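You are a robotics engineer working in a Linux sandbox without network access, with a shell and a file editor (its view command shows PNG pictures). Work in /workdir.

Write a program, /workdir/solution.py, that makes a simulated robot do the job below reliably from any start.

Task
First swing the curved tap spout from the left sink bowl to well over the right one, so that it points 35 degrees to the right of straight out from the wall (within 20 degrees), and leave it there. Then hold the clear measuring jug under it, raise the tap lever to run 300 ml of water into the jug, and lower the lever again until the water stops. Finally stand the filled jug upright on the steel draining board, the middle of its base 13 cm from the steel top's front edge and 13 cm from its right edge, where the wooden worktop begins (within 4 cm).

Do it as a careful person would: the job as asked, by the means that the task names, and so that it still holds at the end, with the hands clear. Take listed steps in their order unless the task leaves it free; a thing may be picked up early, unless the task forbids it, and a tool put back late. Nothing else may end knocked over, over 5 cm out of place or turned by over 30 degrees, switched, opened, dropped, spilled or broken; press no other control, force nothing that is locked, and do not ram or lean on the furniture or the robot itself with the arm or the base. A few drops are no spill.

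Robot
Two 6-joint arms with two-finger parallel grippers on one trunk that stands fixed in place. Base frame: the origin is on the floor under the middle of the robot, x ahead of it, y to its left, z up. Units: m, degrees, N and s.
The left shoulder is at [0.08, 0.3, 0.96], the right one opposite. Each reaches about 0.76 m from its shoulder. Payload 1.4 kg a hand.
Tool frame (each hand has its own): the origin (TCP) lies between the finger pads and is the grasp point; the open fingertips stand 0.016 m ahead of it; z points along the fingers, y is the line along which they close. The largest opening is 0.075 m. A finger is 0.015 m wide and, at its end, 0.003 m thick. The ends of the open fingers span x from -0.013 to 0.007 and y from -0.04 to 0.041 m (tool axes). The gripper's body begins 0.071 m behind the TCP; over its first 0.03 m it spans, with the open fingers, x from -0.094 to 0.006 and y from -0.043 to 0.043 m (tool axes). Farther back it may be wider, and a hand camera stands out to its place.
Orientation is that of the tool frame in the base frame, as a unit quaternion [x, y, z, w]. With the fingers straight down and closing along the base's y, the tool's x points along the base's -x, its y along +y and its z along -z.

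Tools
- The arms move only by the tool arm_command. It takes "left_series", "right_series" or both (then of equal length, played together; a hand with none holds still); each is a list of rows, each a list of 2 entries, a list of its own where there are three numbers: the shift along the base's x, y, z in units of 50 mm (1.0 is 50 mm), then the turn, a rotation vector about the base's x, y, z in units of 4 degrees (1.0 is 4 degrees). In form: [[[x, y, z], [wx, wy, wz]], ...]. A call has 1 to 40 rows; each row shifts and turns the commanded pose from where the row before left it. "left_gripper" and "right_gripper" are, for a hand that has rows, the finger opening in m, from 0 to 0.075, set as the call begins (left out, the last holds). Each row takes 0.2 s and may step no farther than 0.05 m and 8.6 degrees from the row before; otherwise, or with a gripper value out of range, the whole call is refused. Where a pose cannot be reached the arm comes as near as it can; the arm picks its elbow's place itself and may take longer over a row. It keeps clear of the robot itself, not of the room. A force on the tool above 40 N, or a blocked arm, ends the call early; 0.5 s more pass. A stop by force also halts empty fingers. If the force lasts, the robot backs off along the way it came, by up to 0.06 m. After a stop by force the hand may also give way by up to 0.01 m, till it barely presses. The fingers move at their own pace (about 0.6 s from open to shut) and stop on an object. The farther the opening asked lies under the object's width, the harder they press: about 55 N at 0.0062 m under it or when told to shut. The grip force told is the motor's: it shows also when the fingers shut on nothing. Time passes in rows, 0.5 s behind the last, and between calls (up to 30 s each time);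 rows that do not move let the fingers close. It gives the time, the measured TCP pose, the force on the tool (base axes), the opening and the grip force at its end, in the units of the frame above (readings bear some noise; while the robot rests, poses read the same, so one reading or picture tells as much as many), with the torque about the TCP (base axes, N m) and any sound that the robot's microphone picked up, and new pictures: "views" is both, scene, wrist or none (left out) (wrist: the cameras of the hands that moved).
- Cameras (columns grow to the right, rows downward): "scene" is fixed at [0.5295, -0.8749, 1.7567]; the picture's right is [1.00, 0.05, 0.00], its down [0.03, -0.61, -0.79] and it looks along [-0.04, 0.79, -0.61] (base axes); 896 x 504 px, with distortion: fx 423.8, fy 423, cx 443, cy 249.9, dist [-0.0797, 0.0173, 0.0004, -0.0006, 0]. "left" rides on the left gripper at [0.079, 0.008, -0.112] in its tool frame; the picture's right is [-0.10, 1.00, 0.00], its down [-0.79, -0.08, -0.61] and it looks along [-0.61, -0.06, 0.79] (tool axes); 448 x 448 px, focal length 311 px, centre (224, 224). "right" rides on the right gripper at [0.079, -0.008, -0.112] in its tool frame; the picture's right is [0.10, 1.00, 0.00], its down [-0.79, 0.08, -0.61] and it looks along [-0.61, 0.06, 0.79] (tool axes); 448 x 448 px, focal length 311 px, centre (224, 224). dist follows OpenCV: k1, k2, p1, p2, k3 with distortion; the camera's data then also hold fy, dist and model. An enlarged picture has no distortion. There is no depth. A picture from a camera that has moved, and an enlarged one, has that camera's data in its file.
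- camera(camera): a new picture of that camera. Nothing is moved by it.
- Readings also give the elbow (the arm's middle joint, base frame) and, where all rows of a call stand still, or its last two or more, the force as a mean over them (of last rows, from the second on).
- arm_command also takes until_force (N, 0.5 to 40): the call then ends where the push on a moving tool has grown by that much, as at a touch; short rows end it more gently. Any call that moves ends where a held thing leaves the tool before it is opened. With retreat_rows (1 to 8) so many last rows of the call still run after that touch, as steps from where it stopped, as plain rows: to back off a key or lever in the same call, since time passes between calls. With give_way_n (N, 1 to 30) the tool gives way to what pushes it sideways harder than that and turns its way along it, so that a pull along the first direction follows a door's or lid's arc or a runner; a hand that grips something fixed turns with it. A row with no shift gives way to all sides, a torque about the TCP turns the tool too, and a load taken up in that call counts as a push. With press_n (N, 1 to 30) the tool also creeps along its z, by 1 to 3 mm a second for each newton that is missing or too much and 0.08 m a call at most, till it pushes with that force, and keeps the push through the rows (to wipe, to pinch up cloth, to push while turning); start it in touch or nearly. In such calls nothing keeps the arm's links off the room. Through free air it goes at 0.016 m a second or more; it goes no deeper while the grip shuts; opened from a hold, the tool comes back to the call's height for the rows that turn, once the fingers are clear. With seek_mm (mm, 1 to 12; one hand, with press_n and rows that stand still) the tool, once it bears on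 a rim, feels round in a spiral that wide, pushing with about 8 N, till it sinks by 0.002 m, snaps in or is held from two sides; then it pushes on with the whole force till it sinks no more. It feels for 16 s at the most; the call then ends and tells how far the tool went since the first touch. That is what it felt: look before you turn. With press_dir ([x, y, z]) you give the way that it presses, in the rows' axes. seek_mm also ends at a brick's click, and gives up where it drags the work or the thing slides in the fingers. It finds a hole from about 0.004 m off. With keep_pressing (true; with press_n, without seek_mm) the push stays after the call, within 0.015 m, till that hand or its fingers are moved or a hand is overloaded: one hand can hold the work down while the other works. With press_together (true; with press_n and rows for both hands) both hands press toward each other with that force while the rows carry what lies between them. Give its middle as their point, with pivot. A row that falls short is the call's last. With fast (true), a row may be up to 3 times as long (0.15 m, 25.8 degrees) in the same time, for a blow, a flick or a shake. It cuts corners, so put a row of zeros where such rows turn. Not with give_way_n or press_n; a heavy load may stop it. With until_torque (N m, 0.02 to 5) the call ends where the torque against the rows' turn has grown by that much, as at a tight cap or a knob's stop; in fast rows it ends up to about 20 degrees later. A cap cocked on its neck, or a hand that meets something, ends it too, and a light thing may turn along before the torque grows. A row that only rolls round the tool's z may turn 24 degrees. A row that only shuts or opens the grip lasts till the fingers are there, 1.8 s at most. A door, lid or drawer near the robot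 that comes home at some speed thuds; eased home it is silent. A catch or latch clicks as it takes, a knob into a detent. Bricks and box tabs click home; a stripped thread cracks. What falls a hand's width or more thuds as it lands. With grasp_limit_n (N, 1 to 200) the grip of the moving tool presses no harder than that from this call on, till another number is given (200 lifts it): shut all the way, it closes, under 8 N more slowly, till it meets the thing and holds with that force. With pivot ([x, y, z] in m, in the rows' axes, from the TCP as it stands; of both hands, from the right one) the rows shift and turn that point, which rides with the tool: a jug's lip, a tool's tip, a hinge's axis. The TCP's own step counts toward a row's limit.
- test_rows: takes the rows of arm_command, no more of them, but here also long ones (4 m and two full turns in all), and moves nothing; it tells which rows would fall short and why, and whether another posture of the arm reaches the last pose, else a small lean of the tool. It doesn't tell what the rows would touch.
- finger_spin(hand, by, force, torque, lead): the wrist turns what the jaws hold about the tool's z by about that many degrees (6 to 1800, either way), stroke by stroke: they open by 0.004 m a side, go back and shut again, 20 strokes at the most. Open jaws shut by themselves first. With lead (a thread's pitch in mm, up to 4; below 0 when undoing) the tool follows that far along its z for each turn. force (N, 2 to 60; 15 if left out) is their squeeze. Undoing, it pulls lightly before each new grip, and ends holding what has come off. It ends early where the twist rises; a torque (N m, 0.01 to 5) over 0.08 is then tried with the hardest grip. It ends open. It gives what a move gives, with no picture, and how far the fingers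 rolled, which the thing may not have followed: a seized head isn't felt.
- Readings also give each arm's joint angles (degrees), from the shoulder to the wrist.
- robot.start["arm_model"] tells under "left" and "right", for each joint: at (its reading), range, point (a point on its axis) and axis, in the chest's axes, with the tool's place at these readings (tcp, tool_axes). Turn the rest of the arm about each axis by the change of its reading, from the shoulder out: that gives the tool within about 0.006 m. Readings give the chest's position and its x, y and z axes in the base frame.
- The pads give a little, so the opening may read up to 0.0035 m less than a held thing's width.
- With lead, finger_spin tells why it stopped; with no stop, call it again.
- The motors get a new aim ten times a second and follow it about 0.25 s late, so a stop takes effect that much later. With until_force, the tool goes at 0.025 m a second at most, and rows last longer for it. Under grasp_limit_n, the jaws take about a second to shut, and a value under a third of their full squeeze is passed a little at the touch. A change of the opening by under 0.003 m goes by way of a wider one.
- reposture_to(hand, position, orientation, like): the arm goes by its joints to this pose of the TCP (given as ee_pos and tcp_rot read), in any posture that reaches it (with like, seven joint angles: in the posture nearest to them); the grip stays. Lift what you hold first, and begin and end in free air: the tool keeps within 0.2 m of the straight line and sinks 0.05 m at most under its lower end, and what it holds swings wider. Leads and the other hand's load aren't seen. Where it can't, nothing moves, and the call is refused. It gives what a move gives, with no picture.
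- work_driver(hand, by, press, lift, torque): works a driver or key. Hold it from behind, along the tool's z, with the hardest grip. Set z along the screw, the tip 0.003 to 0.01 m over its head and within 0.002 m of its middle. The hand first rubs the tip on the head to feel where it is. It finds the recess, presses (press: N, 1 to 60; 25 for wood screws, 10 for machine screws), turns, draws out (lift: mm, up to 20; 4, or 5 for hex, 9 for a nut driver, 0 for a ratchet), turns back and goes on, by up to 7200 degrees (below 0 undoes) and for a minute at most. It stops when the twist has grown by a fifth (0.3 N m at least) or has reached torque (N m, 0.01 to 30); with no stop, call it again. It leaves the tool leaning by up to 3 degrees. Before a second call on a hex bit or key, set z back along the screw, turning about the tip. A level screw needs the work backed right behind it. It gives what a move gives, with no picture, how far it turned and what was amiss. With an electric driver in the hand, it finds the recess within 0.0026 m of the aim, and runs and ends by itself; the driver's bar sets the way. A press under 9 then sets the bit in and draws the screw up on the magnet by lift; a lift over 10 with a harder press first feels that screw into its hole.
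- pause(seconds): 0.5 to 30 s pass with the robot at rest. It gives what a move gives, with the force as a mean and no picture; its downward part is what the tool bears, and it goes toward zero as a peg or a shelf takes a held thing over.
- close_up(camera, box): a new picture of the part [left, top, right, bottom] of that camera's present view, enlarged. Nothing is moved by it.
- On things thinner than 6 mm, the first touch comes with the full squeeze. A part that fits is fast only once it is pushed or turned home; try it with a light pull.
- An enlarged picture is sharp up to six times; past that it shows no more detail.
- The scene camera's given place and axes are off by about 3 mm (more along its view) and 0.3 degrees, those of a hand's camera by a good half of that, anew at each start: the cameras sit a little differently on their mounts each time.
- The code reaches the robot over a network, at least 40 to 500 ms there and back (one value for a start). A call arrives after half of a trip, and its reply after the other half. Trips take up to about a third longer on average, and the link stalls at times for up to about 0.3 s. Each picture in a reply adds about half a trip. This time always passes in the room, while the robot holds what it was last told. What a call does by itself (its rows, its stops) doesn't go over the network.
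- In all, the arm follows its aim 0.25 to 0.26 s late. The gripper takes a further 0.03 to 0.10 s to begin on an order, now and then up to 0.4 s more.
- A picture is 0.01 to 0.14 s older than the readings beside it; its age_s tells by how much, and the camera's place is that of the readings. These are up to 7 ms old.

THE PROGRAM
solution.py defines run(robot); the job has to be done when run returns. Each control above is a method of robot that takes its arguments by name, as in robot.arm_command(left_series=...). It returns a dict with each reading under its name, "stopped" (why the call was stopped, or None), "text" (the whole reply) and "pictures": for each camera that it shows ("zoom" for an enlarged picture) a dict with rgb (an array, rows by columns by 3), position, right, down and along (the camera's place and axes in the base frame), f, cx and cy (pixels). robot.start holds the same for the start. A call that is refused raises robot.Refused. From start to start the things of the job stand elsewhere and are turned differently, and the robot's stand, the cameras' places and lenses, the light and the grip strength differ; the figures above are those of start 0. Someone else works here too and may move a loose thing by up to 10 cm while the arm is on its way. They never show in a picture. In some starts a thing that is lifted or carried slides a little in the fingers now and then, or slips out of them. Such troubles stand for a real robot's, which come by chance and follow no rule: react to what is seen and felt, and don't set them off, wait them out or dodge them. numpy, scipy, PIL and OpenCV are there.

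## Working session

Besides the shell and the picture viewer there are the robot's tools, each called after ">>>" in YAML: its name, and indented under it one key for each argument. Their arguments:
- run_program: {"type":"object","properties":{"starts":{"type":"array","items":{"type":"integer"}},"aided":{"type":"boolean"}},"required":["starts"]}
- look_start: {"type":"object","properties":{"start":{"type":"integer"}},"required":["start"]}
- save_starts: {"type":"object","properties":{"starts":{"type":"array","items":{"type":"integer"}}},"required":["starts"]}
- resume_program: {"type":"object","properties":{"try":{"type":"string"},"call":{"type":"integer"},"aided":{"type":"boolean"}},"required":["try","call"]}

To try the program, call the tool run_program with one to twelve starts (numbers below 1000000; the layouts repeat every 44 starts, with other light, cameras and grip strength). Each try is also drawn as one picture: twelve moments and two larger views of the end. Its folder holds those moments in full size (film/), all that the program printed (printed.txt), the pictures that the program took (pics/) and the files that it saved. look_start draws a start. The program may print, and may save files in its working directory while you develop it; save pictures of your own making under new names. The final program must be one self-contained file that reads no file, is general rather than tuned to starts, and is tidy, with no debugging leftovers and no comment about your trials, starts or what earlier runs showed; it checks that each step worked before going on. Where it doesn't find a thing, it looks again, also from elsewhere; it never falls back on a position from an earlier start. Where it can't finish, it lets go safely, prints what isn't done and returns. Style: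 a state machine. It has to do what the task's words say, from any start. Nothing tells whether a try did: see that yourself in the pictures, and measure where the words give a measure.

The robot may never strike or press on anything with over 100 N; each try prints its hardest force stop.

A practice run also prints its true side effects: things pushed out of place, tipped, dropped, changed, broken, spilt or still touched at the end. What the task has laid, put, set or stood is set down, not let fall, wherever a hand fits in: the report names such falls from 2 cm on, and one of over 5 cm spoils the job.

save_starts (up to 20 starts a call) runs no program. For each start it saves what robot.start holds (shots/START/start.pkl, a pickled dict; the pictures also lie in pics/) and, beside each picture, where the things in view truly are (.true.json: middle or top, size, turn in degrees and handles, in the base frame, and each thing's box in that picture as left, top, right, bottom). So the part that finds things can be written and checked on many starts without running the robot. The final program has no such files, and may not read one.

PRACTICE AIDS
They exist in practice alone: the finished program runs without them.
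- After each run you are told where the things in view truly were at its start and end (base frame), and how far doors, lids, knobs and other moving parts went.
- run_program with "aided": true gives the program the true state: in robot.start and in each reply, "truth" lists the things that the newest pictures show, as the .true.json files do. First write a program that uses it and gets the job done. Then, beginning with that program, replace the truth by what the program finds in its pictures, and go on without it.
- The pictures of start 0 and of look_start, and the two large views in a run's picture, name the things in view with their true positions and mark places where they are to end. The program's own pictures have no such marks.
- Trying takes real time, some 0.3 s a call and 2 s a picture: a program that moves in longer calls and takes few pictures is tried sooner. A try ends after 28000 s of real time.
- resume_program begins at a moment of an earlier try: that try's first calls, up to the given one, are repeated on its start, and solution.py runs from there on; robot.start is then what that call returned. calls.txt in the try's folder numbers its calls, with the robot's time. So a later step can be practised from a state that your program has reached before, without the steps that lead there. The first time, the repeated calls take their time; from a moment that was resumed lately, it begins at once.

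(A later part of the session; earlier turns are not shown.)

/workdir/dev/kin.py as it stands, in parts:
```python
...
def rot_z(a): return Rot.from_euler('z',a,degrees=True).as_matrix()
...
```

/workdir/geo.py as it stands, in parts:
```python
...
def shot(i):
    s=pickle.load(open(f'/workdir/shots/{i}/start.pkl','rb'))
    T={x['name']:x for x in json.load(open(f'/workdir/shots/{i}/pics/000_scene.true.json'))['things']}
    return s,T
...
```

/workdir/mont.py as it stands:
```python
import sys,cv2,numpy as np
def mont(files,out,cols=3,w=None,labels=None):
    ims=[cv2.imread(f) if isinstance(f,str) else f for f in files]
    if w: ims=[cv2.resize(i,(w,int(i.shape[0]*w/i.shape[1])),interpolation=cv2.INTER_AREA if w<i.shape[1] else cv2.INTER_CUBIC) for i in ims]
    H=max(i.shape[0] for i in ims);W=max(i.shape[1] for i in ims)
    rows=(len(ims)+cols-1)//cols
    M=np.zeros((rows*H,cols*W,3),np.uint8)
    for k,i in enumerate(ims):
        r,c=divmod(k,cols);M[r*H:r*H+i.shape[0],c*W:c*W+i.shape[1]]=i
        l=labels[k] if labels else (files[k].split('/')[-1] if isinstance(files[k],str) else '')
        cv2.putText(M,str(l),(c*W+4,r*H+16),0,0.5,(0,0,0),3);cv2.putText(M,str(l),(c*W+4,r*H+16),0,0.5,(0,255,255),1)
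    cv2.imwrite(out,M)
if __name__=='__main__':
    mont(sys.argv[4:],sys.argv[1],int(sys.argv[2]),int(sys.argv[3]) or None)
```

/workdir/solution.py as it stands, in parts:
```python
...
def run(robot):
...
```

View /workdir/v/a.png

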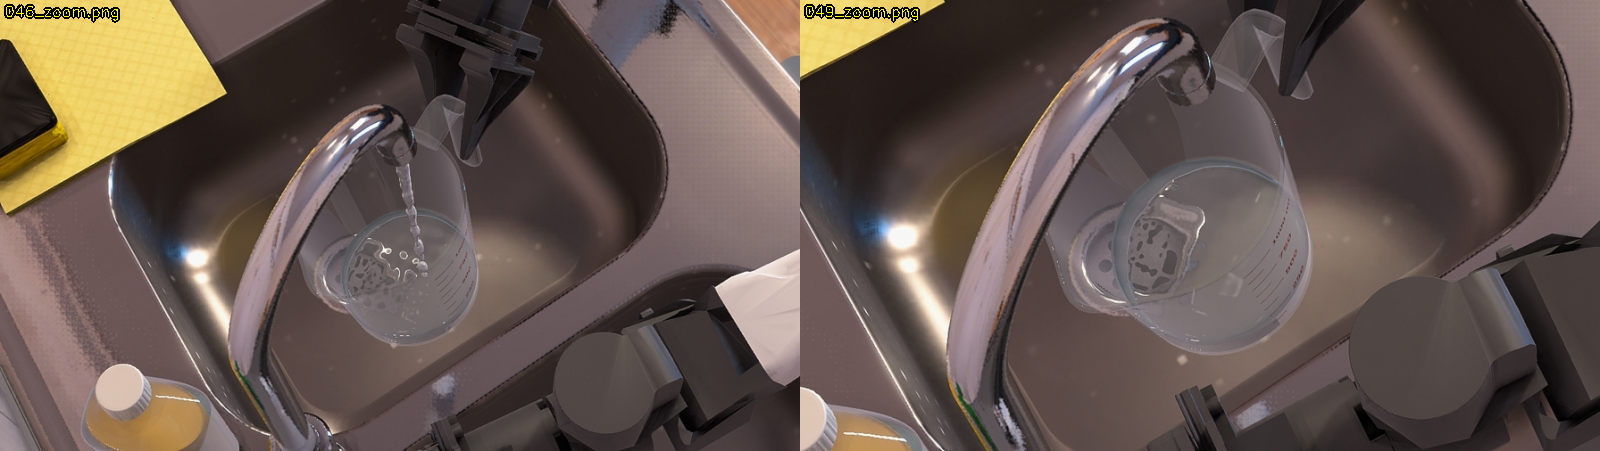

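View /workdir/v/b.png

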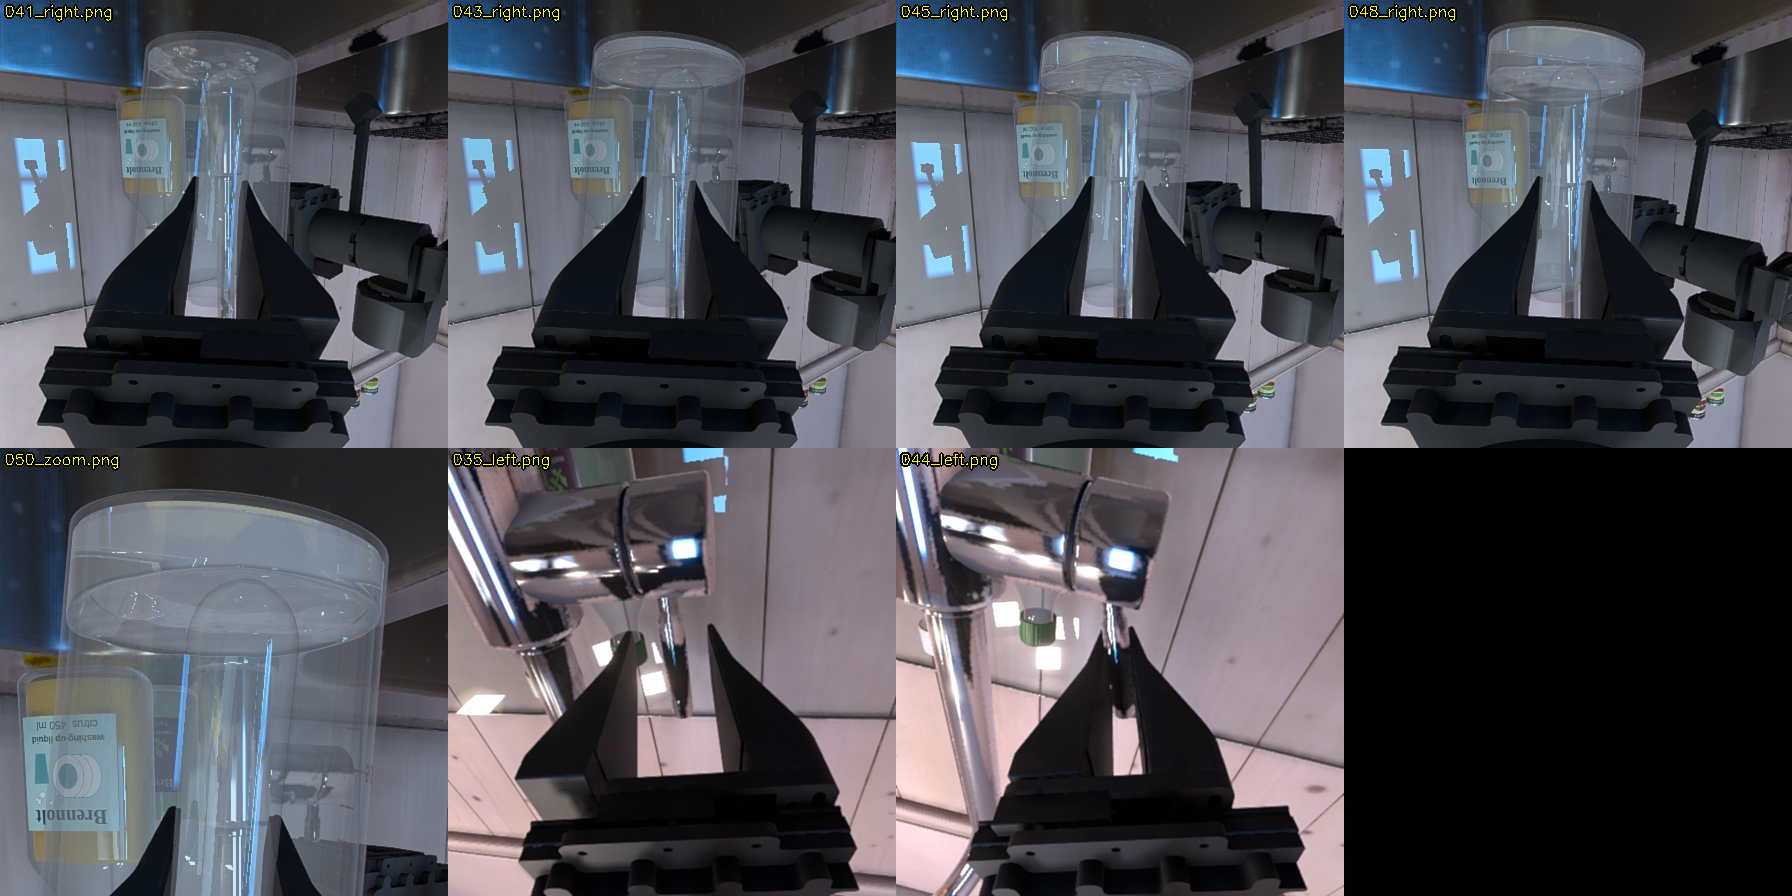

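```bash
cd /workdir
cat > dev/vis.py <<'E'
import numpy as np, cv2
from scipy.ndimage import gaussian_filter1d, maximum_filter1d
from kin import *

class View:
    """A picture with its camera; pixel centres lie at whole numbers."""
    def __init__(s,pic):
        s.rgb=pic['rgb']; s.pos=np.array(pic['position'],float)
        s.axes=Rot.from_matrix(np.c_[pic['right'],pic['down'],pic['along']]).as_matrix()
        s.f=np.array([pic['f'],pic.get('fy',pic['f'])]); s.c=np.array([pic['cx'],pic['cy']])-0.5
        s.dist=pic.get('dist'); s.size=np.array(s.rgb.shape[1::-1])
        s.tone=cv2.GaussianBlur(np.sqrt(s.rgb.astype(np.float32)+8),(0,0),0.6)
    def moved(s,shift,turn,about=None):
        import copy
        v=copy.copy(s); Q=Rot.from_rotvec(turn,degrees=True).as_matrix(); o=s.pos if about is None else about
        v.pos=o+Q@(s.pos-o)+shift; v.axes=Q@s.axes; return v
    def pixels(s,P):
        d=(P-s.pos)@s.axes; z=np.maximum(d[...,2],1e-3); x=d[...,0]/z; y=d[...,1]/z
        if s.dist is not None:
            k1,k2,p1,p2,k3=s.dist; r=np.minimum(x*x+y*y,2.0); k=1+r*(k1+r*(k2+r*k3))
            x,y=x*k+2*p1*x*y+p2*(r+2*x*x), y*k+p1*(r+2*y*y)+2*p2*x*y
        return np.stack([x,y],-1)*s.f+s.c
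    def inside(s,uv,m=1):
        return np.all((uv>=m)&(uv<=s.size-1-m),-1)

SUB=5
def pieces(line,length):
    """Cuts a polyline into pieces of about that length, each given by SUB points."""
    line=np.asarray(line,float); run=np.r_[0,np.cumsum(np.linalg.norm(np.diff(line,axis=0),axis=1))]
    n=max(1,int(round(run[-1]/length))); t=(np.arange(n*SUB)+0.5)/(n*SUB)*run[-1]
    return np.stack([np.interp(t,run,line[:,i]) for i in range(3)],-1).reshape(n,SUB,3)

def normals(uv):
    t=np.gradient(uv,axis=-2); t/=np.linalg.norm(t,axis=-1,keepdims=True)+1e-9
    return np.stack([-t[...,1],t[...,0]],-1)

def profiles(view,uv,reach,sigma=1.0,hidden=None):
    """Edge strength (0..1) across each piece, from -reach to reach pixels."""
    n=normals(uv); s=np.arange(-reach-4,reach+5)
    at=(uv[:,:,None,:]+s[:,None]*n[:,:,None,:]).astype(np.float32)
    N=len(uv); flat=at.reshape(N*SUB,len(s),2)
    val=cv2.remap(view.tone,flat,None,cv2.INTER_LINEAR,borderMode=cv2.BORDER_REPLICATE).reshape(N,SUB,len(s),3).mean(1)
    g1=gaussian_filter1d(val,sigma,axis=1,order=1); g2=gaussian_filter1d(val-val.mean(1,keepdims=True),sigma,axis=1,order=2,truncate=5)
    e=np.sqrt((g1*g1+1.5*(sigma*g2)**2).mean(-1))
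    ok=view.inside(at[:,SUB//2])
    if hidden is not None:
        ok&=cv2.remap(hidden,np.ascontiguousarray(at[:,SUB//2]),None,cv2.INTER_NEAREST)==0
    floor=2.5*np.percentile(e[ok],30) if ok.any() else 1.0
    e=e/(e+floor+1.0*gaussian_filter1d(e,4*sigma,axis=1))
    base=np.median(e[ok]) if ok.any() else 0
    return np.where(ok,e-base,0)[:,4:-4]

def fit(view,pixels,x0,spread,reach=(30,10,5),weight=None,sigma=1.0,hidden=None,tries=1500,prior=0.25,centre=None):
    """Finds the parameters at which the model's pieces, pixels(x), lie best on edges."""
    rng=np.random.default_rng(0); x=np.array(x0,float); spread=np.array(spread,float)
    centre=x.copy() if centre is None else np.array(centre,float)
    for k,r in enumerate(reach):
        uv=pixels(x); mid=SUB//2; n=normals(uv)[:,mid]
        J=np.stack([((pixels(x+d)-uv)[:,mid]*n).sum(-1)/0.01 for d in np.diag(spread*0.01)])
        E=profiles(view,uv,r,sigma,hidden); w=np.ones(len(uv)) if weight is None else weight
        seen=np.abs(E).max(1)>0; E,J,w=E[seen]*w[seen,None],J[:,seen],w[seen]
        if len(E)<4: return x,0.0
        H=J@J.T/len(E); cov=lambda px:np.linalg.cholesky(np.linalg.inv(np.eye(len(x))+H*len(x)/px**2))
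        off=(x-centre)/spread; row=np.arange(len(E))*(2*r+2); best=np.zeros((1,len(x)))
        for px in np.geomspace(r*0.7,0.3,12 if k==0 else 8):
            blur=px/3
            T=E if blur<0.5 else gaussian_filter1d(maximum_filter1d(E,2*int(blur)+1,axis=1),blur/2+0.3,axis=1)
            T=np.c_[T,T[:,-1:]].astype(np.float32); T[:,[0,-2,-1]]=np.median(T); T=T.ravel()
            cand=np.r_[best,best[rng.integers(len(best),size=tries)]+rng.standard_normal((tries,len(x)))@cov(px).T]
            s=np.clip(cand@J+r,0,2*r).astype(np.float32); i=s.astype(np.int32); s-=i; i+=row
            gain=(T[i]*(1-s)+T[i+1]*s).sum(1)
            order=np.argsort(prior*0.5*((cand+off)**2).sum(1)-gain)
            best=cand[order[:max(3,int(tries/25*min(1,px/3)))]]; top=gain[order[0]]/w.sum()
        x=x+best[0]*spread
    return x,float(top)

def orientation_field(view,blur):
    gx=cv2.Sobel(view.tone,cv2.CV_32F,1,0); gy=cv2.Sobel(view.tone,cv2.CV_32F,0,1)
    a=cv2.GaussianBlur((gx*gx-gy*gy).sum(-1),(0,0),1.0); b=cv2.GaussianBlur((2*gx*gy).sum(-1),(0,0),1.0); m=cv2.GaussianBlur((gx*gx+gy*gy).sum(-1),(0,0),1.0)
    norm=m+4*np.percentile(m,30)+0.5*cv2.GaussianBlur(m,(0,0),5)
    return cv2.GaussianBlur(np.dstack([a/norm,b/norm]),(0,0),blur)

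def sweep(view,field,uv):
    """Mean agreement of each candidate's pieces, uv[candidate, piece, end], with the picture's edge directions."""
    t=uv[...,1,:]-uv[...,0,:]; t/=np.linalg.norm(t,axis=-1,keepdims=True)+1e-9
    got=cv2.remap(field,uv.mean(-2).astype(np.float32),None,cv2.INTER_LINEAR)
    return (got[...,0]*(t[...,1]**2-t[...,0]**2)-got[...,1]*2*t[...,0]*t[...,1]).mean(-1)

def draw(view,uv,im=None,col=(0,0,255),gain=1):
    if im is None:
        im=np.ascontiguousarray(view.rgb[...,::-1])
        if gain!=1: im=np.clip((im.astype(float)-np.median(im))*gain+120,0,255).astype(np.uint8)
    for p in uv.reshape(-1,SUB,2)[:,SUB//2]:
        if np.all(np.abs(p)<5000): cv2.circle(im,(int(round(p[0]*16)),int(round(p[1]*16))),16,col,-1,cv2.LINE_AA,4)
    return im
E
cat > t5.py <<'E'
import sys; sys.path.insert(0,'dev')
from vis import *
from geo import shot
import time,pickle
def rrect(x0,x1,y0,y1,r,z):
    a=np.radians(np.linspace(0,90,8)); P=[]
    for k,(cx,cy) in enumerate([(x1-r,y1-r),(x0+r,y1-r),(x0+r,y0+r),(x1-r,y0+r)]):
        P+=list(np.c_[cx+r*np.cos(a+k*np.pi/2),cy+r*np.sin(a+k*np.pi/2),0*a+z])
    return np.array(P+P[:1])
def npieces(line,n):
    line=np.asarray(line,float); return pieces(line,np.linalg.norm(np.diff(line,axis=0),axis=1).sum()/n)
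names='rx0 rx1 ry0 ry1 rr lx0 lx1 ly0 ly1 lr right left front back zb'.split()
m0=np.array([-0.357,0.028,-0.333,-0.018,0.075,-0.362,0.02,0.018,0.34,0.075,-0.678,0.70,-0.482,0.157,0.897])
def model(m):
    return np.concatenate([npieces(rrect(*m[0:5],m[14]),40),npieces(rrect(*m[5:10],m[14]),40),
      npieces([[-0.47,m[10],0.9],[0.14,m[10],0.9]],20),npieces([[-0.47,m[11],0.9],[0.14,m[11],0.9]],10),
      npieces([[m[12],-1.0,0.9],[m[12],0.7,0.9]],35),npieces([[m[13],-0.9,0.9],[m[13],0.7,0.9]],30)])
V=[];
for i in range(60):
    s,T=shot(i); V.append((View(s['pictures']['scene']),np.array(T['tap spout']['pivot'])*[1,1,0]))
m=m0.copy(); X=np.zeros((60,6))
for it in range(4):
    M=model(m); sc=[]
    for k,(v,o) in enumerate(V):
        X[k],q=fit(v,lambda x:v.moved(x[:3],x[3:]).pixels(M+o),X[k],[0.003]*3+[0.3]*3,reach=(8,4),centre=np.zeros(6),tries=500,prior=0.4); sc.append(q)
    print(it,np.mean(sc),np.min(sc),X.mean(0).round(4),X.std(0).round(4))
    Xc=X-X.mean(0)
    tabs=[]
    for k,(v,o) in enumerate(V):
        w=v.moved(Xc[k,:3],Xc[k,3:]); uv=w.pixels(M+o); tabs.append((w,o,uv[:,2],normals(uv)[:,2],profiles(w,uv,8)))
    def score(m):
        M=model(m)[:,2]; t=0
        for w,o,u,n,E in tabs:
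            s=np.clip(((w.pixels(M+o)-u)*n).sum(-1)+8,0,15.99); i=s.astype(int); f=s-i; r=np.arange(len(E)); t+=(E[r,i]*(1-f)+E[r,i+1]*f).sum()
        return t
    for j in range(len(m)):
        ds=np.arange(-0.008,0.0081,0.0005)*(2 if j in(4,9) else 1); m[j]+=ds[np.argmax([score(m+d*np.eye(len(m))[j]) for d in ds])]
    print(dict(zip(names,m.round(4).tolist())))
pickle.dump((m,X),open('dev/kit.pkl','wb'))
E
time python3 t5.py
```

```text
0 0.2111510788663708 0.16772350848921194 [-0.0001  0.0004 -0.      0.0133  0.0612 -0.0453] [0.0016 0.0023 0.002  0.1751 0.1954 0.1748]
{'rx0': -0.357, 'rx1': 0.028, 'ry0': -0.333, 'ry1': -0.018, 'rr': 0.08, 'lx0': -0.362, 'lx1': 0.02, 'ly0': 0.02, 'ly1': 0.34, 'lr': 0.08, 'right': -0.6805, 'left': 0.7, 'front': -0.4785, 'back': 0.157, 'zb': 0.898}
1 0.22095148458600916 0.18433279082888648 [ 0.0001 -0.0001  0.      0.0149  0.0691 -0.0794] [0.0015 0.002  0.0016 0.1744 0.1717 0.13  ]
{'rx0': -0.357, 'rx1': 0.028, 'ry0': -0.333, 'ry1': -0.018, 'rr': 0.08, 'lx0': -0.362, 'lx1': 0.02, 'ly0': 0.02, 'ly1': 0.34, 'lr': 0.08, 'right': -0.6805, 'left': 0.7, 'front': -0.4765, 'back': 0.157, 'zb': 0.898}
2 0.2220320757547373 0.18032457624162945 [ 0.0001 -0.0002 -0.      0.018   0.0633 -0.0845] [0.0014 0.002  0.0015 0.1735 0.1598 0.1347]
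{'rx0': -0.357, 'rx1': 0.028, 'ry0': -0.333, 'ry1': -0.018, 'rr': 0.08, 'lx0': -0.362, 'lx1': 0.02, 'ly0': 0.02, 'ly1': 0.34, 'lr': 0.08, 'right': -0.6805, 'left': 0.7, 'front': -0.4765, 'back': 0.157, 'zb': 0.898}
3 0.22203987347499768 0.18032457624162945 [ 0.0001 -0.0002 -0.      0.0184  0.0641 -0.0845] [0.0014 0.002  0.0015 0.1735 0.1604 0.1346]
{'rx0': -0.357, 'rx1': 0.028, 'ry0': -0.333, 'ry1': -0.018, 'rr': 0.08, 'lx0': -0.362, 'lx1': 0.02, 'ly0': 0.02, 'ly1': 0.34, 'lr': 0.08, 'right': -0.6805, 'left': 0.7, 'front': -0.4765, 'back': 0.157, 'zb': 0.898}
real	0m31.024s
user	0m37.692s
sys	0m0.695s
```

```bash
cd /workdir; cat >> dev/vis.py <<'E'

def rounded(x0,x1,y0,y1,r,z):
    a=np.radians(np.linspace(0,90,8)); corners=[(x1-r,y1-r),(x0+r,y1-r),(x0+r,y0+r),(x1-r,y0+r)]
    P=np.concatenate([np.c_[cx+r*np.cos(a+k*np.pi/2),cy+r*np.sin(a+k*np.pi/2),0*a+z] for k,(cx,cy) in enumerate(corners)])
    return np.r_[P,P[:1]]
def split(line,n):
    line=np.asarray(line,float); return pieces(line,np.linalg.norm(np.diff(line,axis=0),axis=1).sum()/n)
COUNTER=np.concatenate([pieces(l,0.032) for l in (
    rounded(-0.357,0.028,-0.333,-0.018,0.08,0.898),rounded(-0.362,0.02,0.02,0.34,0.08,0.898),
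    [[-0.47,-0.6805,0.9],[0.14,-0.6805,0.9]],[[-0.47,0.7,0.9],[0.14,0.7,0.9]],
    [[-0.4765,-1.0,0.9],[-0.4765,0.7,0.9]],[[0.157,-0.9,0.9],[0.157,0.7,0.9]])])
def find_sink(view):
    grid=np.stack(np.meshgrid(np.arange(0.6,1.0,0.01),np.arange(-0.6,0.7,0.01),[0.0]),-1).reshape(-1,3)
    score=sweep(view,orientation_field(view,1.5),view.pixels(COUNTER[::2,[0,-1]]+grid[:,None,None]))
    o=grid[np.argmax(score)]
    x,q=fit(view,lambda x:view.moved(x[2:5],x[5:]).pixels(COUNTER+o+[x[0],x[1],0]),np.zeros(8),[0.02]*2+[0.002]*3+[0.2]*3,reach=(10,4),prior=0.4)
    return o+[x[0],x[1],0],x[2:],q,score.max()
def outline(centre,u,w,eye,taper=0.0):
    """The two outlines, seen from eye, of a tube along centre whose cross-sections have the half axes u and w."""
    u,w=np.broadcast_to(u,centre.shape),np.broadcast_to(w,centre.shape); d=eye-centre
    t=np.cross(u,w); t=t/np.linalg.norm(t,axis=1,keepdims=True)
    a,b=(d*u).sum(1)/(u*u).sum(1),(d*w).sum(1)/(w*w).sum(1)
    k=1+taper*(d*t).sum(1)/np.linalg.norm(u,axis=1)
    mid,half=np.arctan2(b,a),np.arccos(np.clip(k/np.hypot(a,b),-1,1))
    return [centre+np.cos(mid+s*half)[:,None]*u+np.sin(mid+s*half)[:,None]*w for s in(1,-1)]
def ring(r,z,a0=0,a1=360):
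    a=np.radians(np.linspace(a0,a1,73)); return np.c_[r*np.cos(a),r*np.sin(a),0*a+z]
E
cat > t6.py <<'E'
import sys; sys.path.insert(0,'dev')
from vis import *
from geo import shot
import time,pickle
D=[]
t=time.time()
for i in range(60):
    s,T=shot(i); o,e,q,sw=find_sink(View(s['pictures']['scene'])); d=(o-np.array(T['tap spout']['pivot']))[:2]*1000; D.append([*d,q,sw])
D=np.array(D); print((time.time()-t)/60,D.mean(0),D.std(0),np.abs(D).max(0),D.min(0))
E
python3 t6.py
cat > t7.py <<'E'
import sys; sys.path.insert(0,'dev')
from vis import *
from mont import mont
import pickle,glob
P0=dict(r1=0.059,r0=0.050,H=0.145,lip=0.0145,lw=20,lipz=0.0,rb=0.049,zb=0.003,foot=0.043,hx0=0.092,hx1=0.091,hz1=0.03,hzt=0.122,hzw=0.120,hr=0.014,ha=0.006,hb=0.0105,hat=0.008,haw=0.01,hbw=0.012)
def jug(p,eye):
    a=np.linspace(0,360,145); bump=np.exp(-((a-180)/p['lw'])**2); r=p['r1']+p['lip']*bump
    rim=np.c_[r*np.cos(np.radians(a)),r*np.sin(np.radians(a)),p['H']+p['lipz']*bump]
    h=np.linspace(0.008,0.135,8); k=(p['r1']-p['r0'])/p['H']; r=(p['r0']+k*h)[:,None]
    side=outline(h[:,None]*UP,r*[1,0,0],r*[0,1,0],eye,k)
    t=np.radians(np.linspace(90,0,7)); hr=p['hr']
    c=np.r_[[[0.058,p['hzw']]],np.c_[p['hx0']-hr+hr*np.cos(t),p['hzt']-hr+hr*np.sin(t)],[[p['hx1'],p['hz1']]]]
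    t=np.r_[t[0],t,t[-1]]; ha=np.r_[p['haw'],np.linspace(p['hat'],p['ha'],7),p['ha']]; hb=np.r_[p['hbw'],np.full(8,p['hb'])]
    hd=outline(np.c_[c[:,0],0*t,c[:,1]],ha[:,None]*np.c_[np.cos(t),0*t,np.sin(t)],hb[:,None]*[0,1,0],eye)
    tt=np.radians(np.linspace(0,180,9)); ends=[x[-1] for x in hd]; mid=(ends[0]+ends[1])/2
    tip=mid+np.cos(tt)[:,None]*(ends[0]-mid)-np.sin(tt)[:,None]*UP*0.008
    return np.concatenate([split(rim,48),split(ring(p['rb'],p['zb']),32),split(ring(p['foot'],0),24)]+[split(x,10) for x in side]+[split(x,14) for x in hd]+[split(tip,3)])
V=[]
for f in sorted(glob.glob('runs/006_*/zooms.pkl')):
    Z=pickle.load(open(f,'rb')); j=Z['truth']['measuring jug']
    if j['tilt']: continue
    o,e,q,_=find_sink(View(Z['scene'])); v=View(Z['jug']).moved(e[:3],e[3:])
    c=np.array([*j['centre'][:2],0.897])+o-np.array(Z['truth']['tap spout']['pivot'])*[1,1,0]
    V.append((v,c,j['yaw'],f))
def place(p,v,c,yaw,x):
    R=rot_z(yaw+x[3]); o=c-0.013*R[:,0]+x[:3]; return jug(p,(v.pos-o)@R)@R.T+o
p=dict(P0); X=np.zeros((len(V),4))
for it in range(4):
    Q=[]
    for k,(v,c,yaw,f) in enumerate(V):
        X[k],q=fit(v,lambda x:v.pixels(place(p,v,c,yaw,x)),X[k],[0.004,0.004,0.001,0.5],reach=(14,5),centre=np.zeros(4),tries=500); Q.append(q)
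    print(np.round(Q,2)); 
    tabs=[]
    for k,(v,c,yaw,f) in enumerate(V):
        uv=v.pixels(place(p,v,c,yaw,X[k])); tabs.append((v,c,yaw,X[k],uv[:,2],normals(uv)[:,2],profiles(v,uv,14)))
    def score(p):
        t=0
        for v,c,yaw,x,u,n,E in tabs:
            s=np.clip(((v.pixels(place(p,v,c,yaw,x)[:,2])-u)*n).sum(-1)+14,0,27.99); i=s.astype(int); f=s-i; r=np.arange(len(E)); t+=(E[r,i]*(1-f)+E[r,i+1]*f).sum()
        return t
    for key in p:
        ds=np.arange(-0.003,0.0031,0.0004)*(1500 if key=='lw' else 1); ds=np.r_[0,ds]; p[key]+=ds[np.argmax([score({**p,key:p[key]+d}) for d in ds])]
    print({k:round(float(v),4) for k,v in p.items()})
print(np.array([X[k,:3]@rot_z(V[k][2]) for k in range(len(V))]).round(4).T)
mont([draw(v,v.pixels(place(p,v,c,yaw,X[k])),gain=2)[:,195:701] for k,(v,c,yaw,f) in enumerate(V)][2:8],'v/a.png',3)
E
time python3 t7.py
```

```text
0.5182168205579122 [ -0.52227542 -10.71314521   0.20474259   0.44769151] [6.56209428e+00 8.62683672e+01 2.74661037e-02 5.43416296e-02] [2.25202747e+01 6.72564541e+02 2.82228049e-01 5.26864169e-01] [-2.25202747e+01 -6.72564541e+02  1.07448335e-01  2.65951442e-01]
[0.13 0.   0.11 0.11 0.11 0.13 0.16 0.11 0.06 0.17 0.1 ]
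{'r1': 0.059, 'r0': 0.05, 'H': 0.1456, 'lip': 0.0115, 'lw': 15.5, 'lipz': 0.003, 'rb': 0.0496, 'zb': 0.0036, 'foot': 0.0404, 'hx0': 0.0926, 'hx1': 0.092, 'hz1': 0.0302, 'hzt': 0.125, 'hzw': 0.123, 'hr': 0.0134, 'ha': 0.0046, 'hb': 0.0111, 'hat': 0.005, 'haw': 0.009, 'hbw': 0.009}
[0.19 0.   0.18 0.16 0.16 0.18 0.21 0.18 0.09 0.21 0.16]
{'r1': 0.059, 'r0': 0.05, 'H': 0.1456, 'lip': 0.0115, 'lw': 15.5, 'lipz': 0.003, 'rb': 0.0496, 'zb': 0.0036, 'foot': 0.0404, 'hx0': 0.094, 'hx1': 0.0926, 'hz1': 0.0332, 'hzt': 0.1276, 'hzw': 0.1216, 'hr': 0.0132, 'ha': 0.0052, 'hb': 0.0113, 'hat': 0.004, 'haw': 0.0088, 'hbw': 0.009}
[0.19 0.   0.19 0.17 0.17 0.18 0.21 0.18 0.09 0.22 0.17]
{'r1': 0.059, 'r0': 0.05, 'H': 0.1456, 'lip': 0.0115, 'lw': 15.5, 'lipz': 0.003, 'rb': 0.0496, 'zb': 0.0036, 'foot': 0.0404, 'hx0': 0.095, 'hx1': 0.0924, 'hz1': 0.0362, 'hzt': 0.129, 'hzw': 0.1222, 'hr': 0.011, 'ha': 0.0052, 'hb': 0.0113, 'hat': 0.0038, 'haw': 0.0078, 'hbw': 0.009}
[0.2  0.   0.2  0.18 0.17 0.19 0.21 0.18 0.1  0.22 0.18]
{'r1': 0.059, 'r0': 0.05, 'H': 0.1456, 'lip': 0.0115, 'lw': 15.5, 'lipz': 0.003, 'rb': 0.0496, 'zb': 0.0036, 'foot': 0.0404, 'hx0': 0.095, 'hx1': 0.0924, 'hz1': 0.0362, 'hzt': 0.13, 'hzw': 0.1212, 'hr': 0.0104, 'ha': 0.0052, 'hb': 0.0113, 'hat': 0.0008, 'haw': 0.0084, 'hbw': 0.009}
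[[-0.0004  0.     -0.0004 -0.0002  0.0006 -0.0042 -0.0032 -0.0049  0.0027
   0.0018  0.0009]
 [-0.0047  0.     -0.0024 -0.0002  0.0048 -0.0025  0.0012  0.0022 -0.0007
   0.0019 -0.0007]
 [ 0.0007  0.      0.0015  0.001   0.0004  0.0002  0.0005 -0.0004  0.0003
   0.0016  0.0015]]
real	0m39.007s
user	0m40.694s
sys	0m0.944s
```

View /workdir/v/a.png

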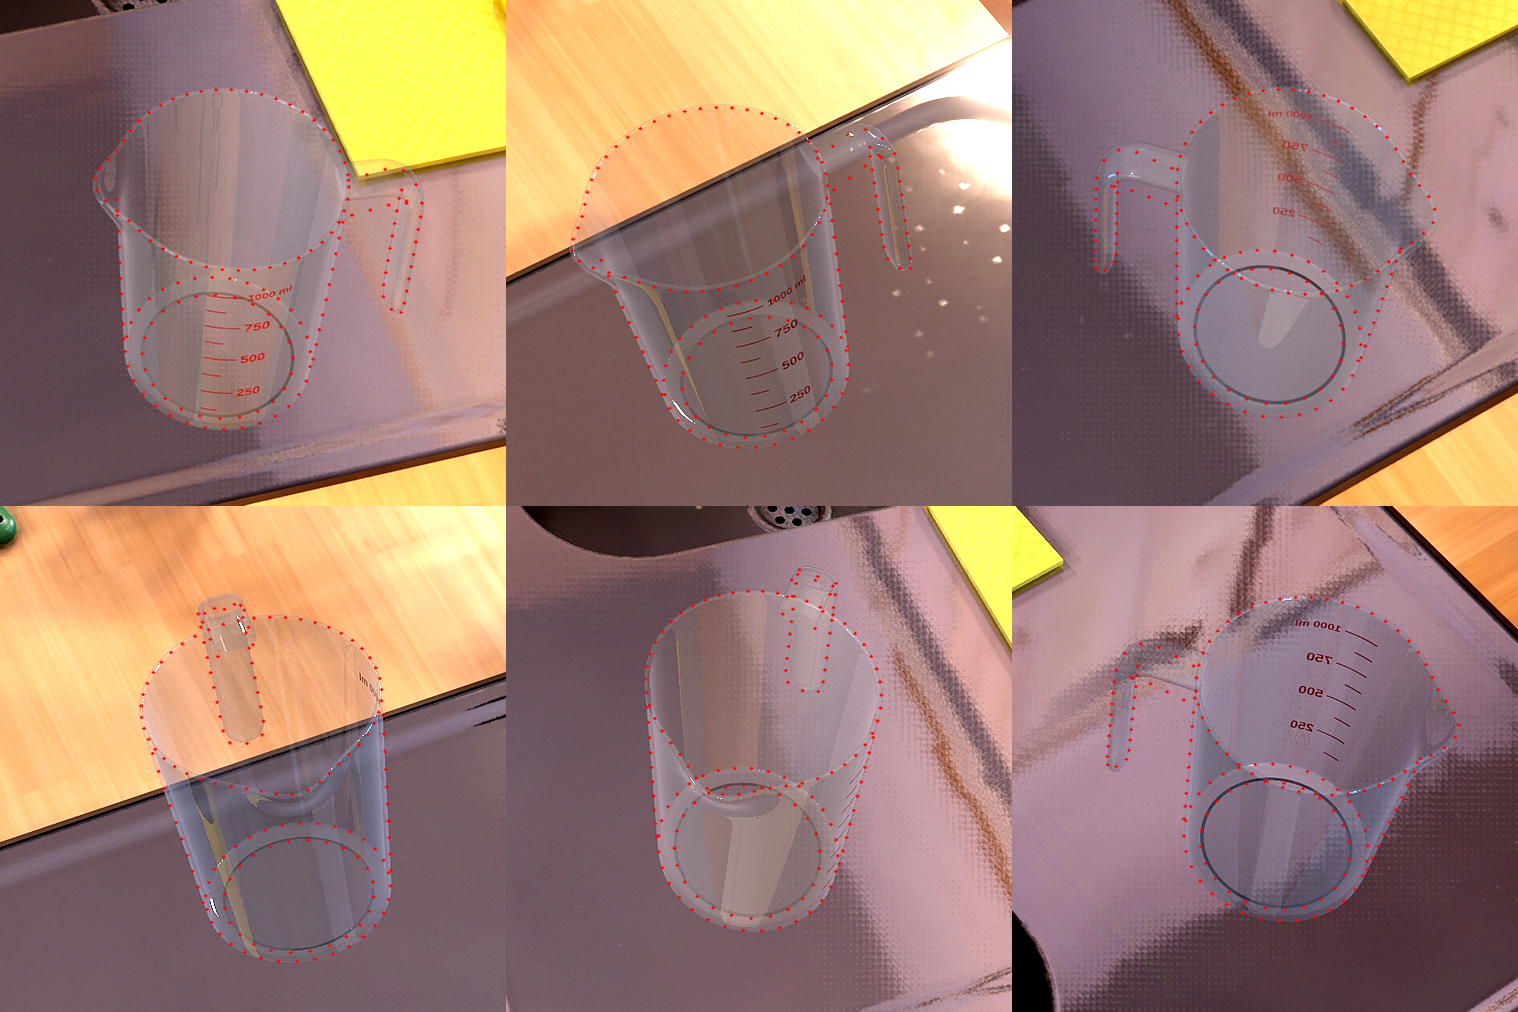

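```bash
cd /workdir; python3 - <<'E'
s=open('dev/vis.py').read()
a=s.index('def find_sink'); b=s.index('def outline')
s=s[:a]+'''def patch(x0,x1,y0,y1):
    return np.stack(np.meshgrid(np.linspace(x0,x1,5),np.linspace(y0,y1,5),[0.9]),-1).reshape(-1,3)
def find_sink(view):
    grid=np.stack(np.meshgrid(np.arange(0.6,1.0,0.01),np.arange(-0.6,0.7,0.01),[0.0]),-1).reshape(-1,3)
    score=sweep(view,orientation_field(view,1.5),view.pixels(COUNTER[::2,[0,-1]]+grid[:,None,None]))
    warm=np.clip((view.tone[...,0]-view.tone[...,2])/view.tone.mean(-1)*5,0,1)
    for sign,area in ((1,patch(-0.42,0.1,-0.76,-0.70)),(-1,patch(-0.42,0.1,-0.66,-0.52))):
        score+=0.3*sign*cv2.remap(warm,view.pixels(area+grid[:,None]).astype(np.float32),None,cv2.INTER_LINEAR).mean(-1)
    o=grid[np.argmax(score)]
    x,q=fit(view,lambda x:view.moved(x[2]*UP,x[3:]).pixels(COUNTER+o+[x[0],x[1],0]),np.zeros(6),[0.02]*2+[0.003]+[0.25]*3,reach=(10,4,3),prior=0.25)
    return o+[x[0],x[1],0],np.r_[0,0,x[2:]],q,score.max()
'''+s[b:]
s+='''
def bar_outline(centre,u,a,b,eye,rho=0.004):
    """Outlines of a bar with a rounded box for its cross-section: half sizes a along u and b along y."""
    y=np.array([0,1.0,0]); out=[]
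    for line in outline(centre,rho*u,rho*y,eye):
        d=(line-centre)/rho
        out.append(line+(np.tanh(6*(d*u).sum(1))*(a-rho))[:,None]*u+(np.tanh(6*d[:,1])*(b-rho))[:,None]*y)
    return out
'''
open('dev/vis.py','w').write(s)
s=open('t7.py').read()
s=s.replace("hd=outline(np.c_[c[:,0],0*t,c[:,1]],ha[:,None]*np.c_[np.cos(t),0*t,np.sin(t)],hb[:,None]*[0,1,0],eye)","hd=bar_outline(np.c_[c[:,0],0*t,c[:,1]],np.c_[np.cos(t),0*t,np.sin(t)],ha,hb,eye)")
a=s.index('P0=');b=s.index('\n',a)
s=s[:a]+"P0={'r1': 0.059, 'r0': 0.05, 'H': 0.1456, 'lip': 0.013, 'lw': 15.5, 'lipz': 0.002, 'rb': 0.0496, 'zb': 0.0036, 'foot': 0.0404, 'hx0': 0.094, 'hx1': 0.0924, 'hz1': 0.036, 'hzt': 0.128, 'hzw': 0.125, 'hr': 0.014, 'ha': 0.0052, 'hb': 0.0105, 'hat': 0.006, 'haw': 0.008, 'hbw': 0.0105}"+s[b:]
s=s.replace("[2:8]","[:8]").replace("'v/a.png',3","'v/a.png',4")
open('t7.py','w').write(s)
E
python3 t6.py; python3 t7.py | tail -8
```

```text
0.6787378231684367 [-0.90068456  0.43895583  0.19870657  0.61315926] [7.18643525 5.55866969 0.02344192 0.09133599] [25.11264848 21.51380097  0.26317042  0.78298429] [-25.11264848 -21.51380097   0.15603108   0.35673156]
[0.21 0.22 0.2  0.21 0.18 0.22 0.21 0.18 0.09 0.23 0.19]
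{'r1': 0.059, 'r0': 0.05, 'H': 0.1462, 'lip': 0.0132, 'lw': 15.2, 'lipz': -0.0008, 'rb': 0.0502, 'zb': 0.0026, 'foot': 0.0406, 'hx0': 0.095, 'hx1': 0.0924, 'hz1': 0.037, 'hzt': 0.1316, 'hzw': 0.13, 'hr': 0.0118, 'ha': 0.0044, 'hb': 0.0107, 'hat': 0.007, 'haw': 0.009, 'hbw': 0.0115}
[[-0.0011 -0.0027 -0.0001 -0.0002  0.     -0.0026 -0.0029 -0.005  -0.0029
   0.001   0.0009]
 [-0.0054 -0.0029 -0.0021 -0.0002  0.0044 -0.003   0.001   0.0015  0.0024
   0.0019  0.0004]
 [-0.0001  0.0026  0.0011  0.003   0.      0.0017  0.0005 -0.0008 -0.
   0.0008  0.0019]]
```

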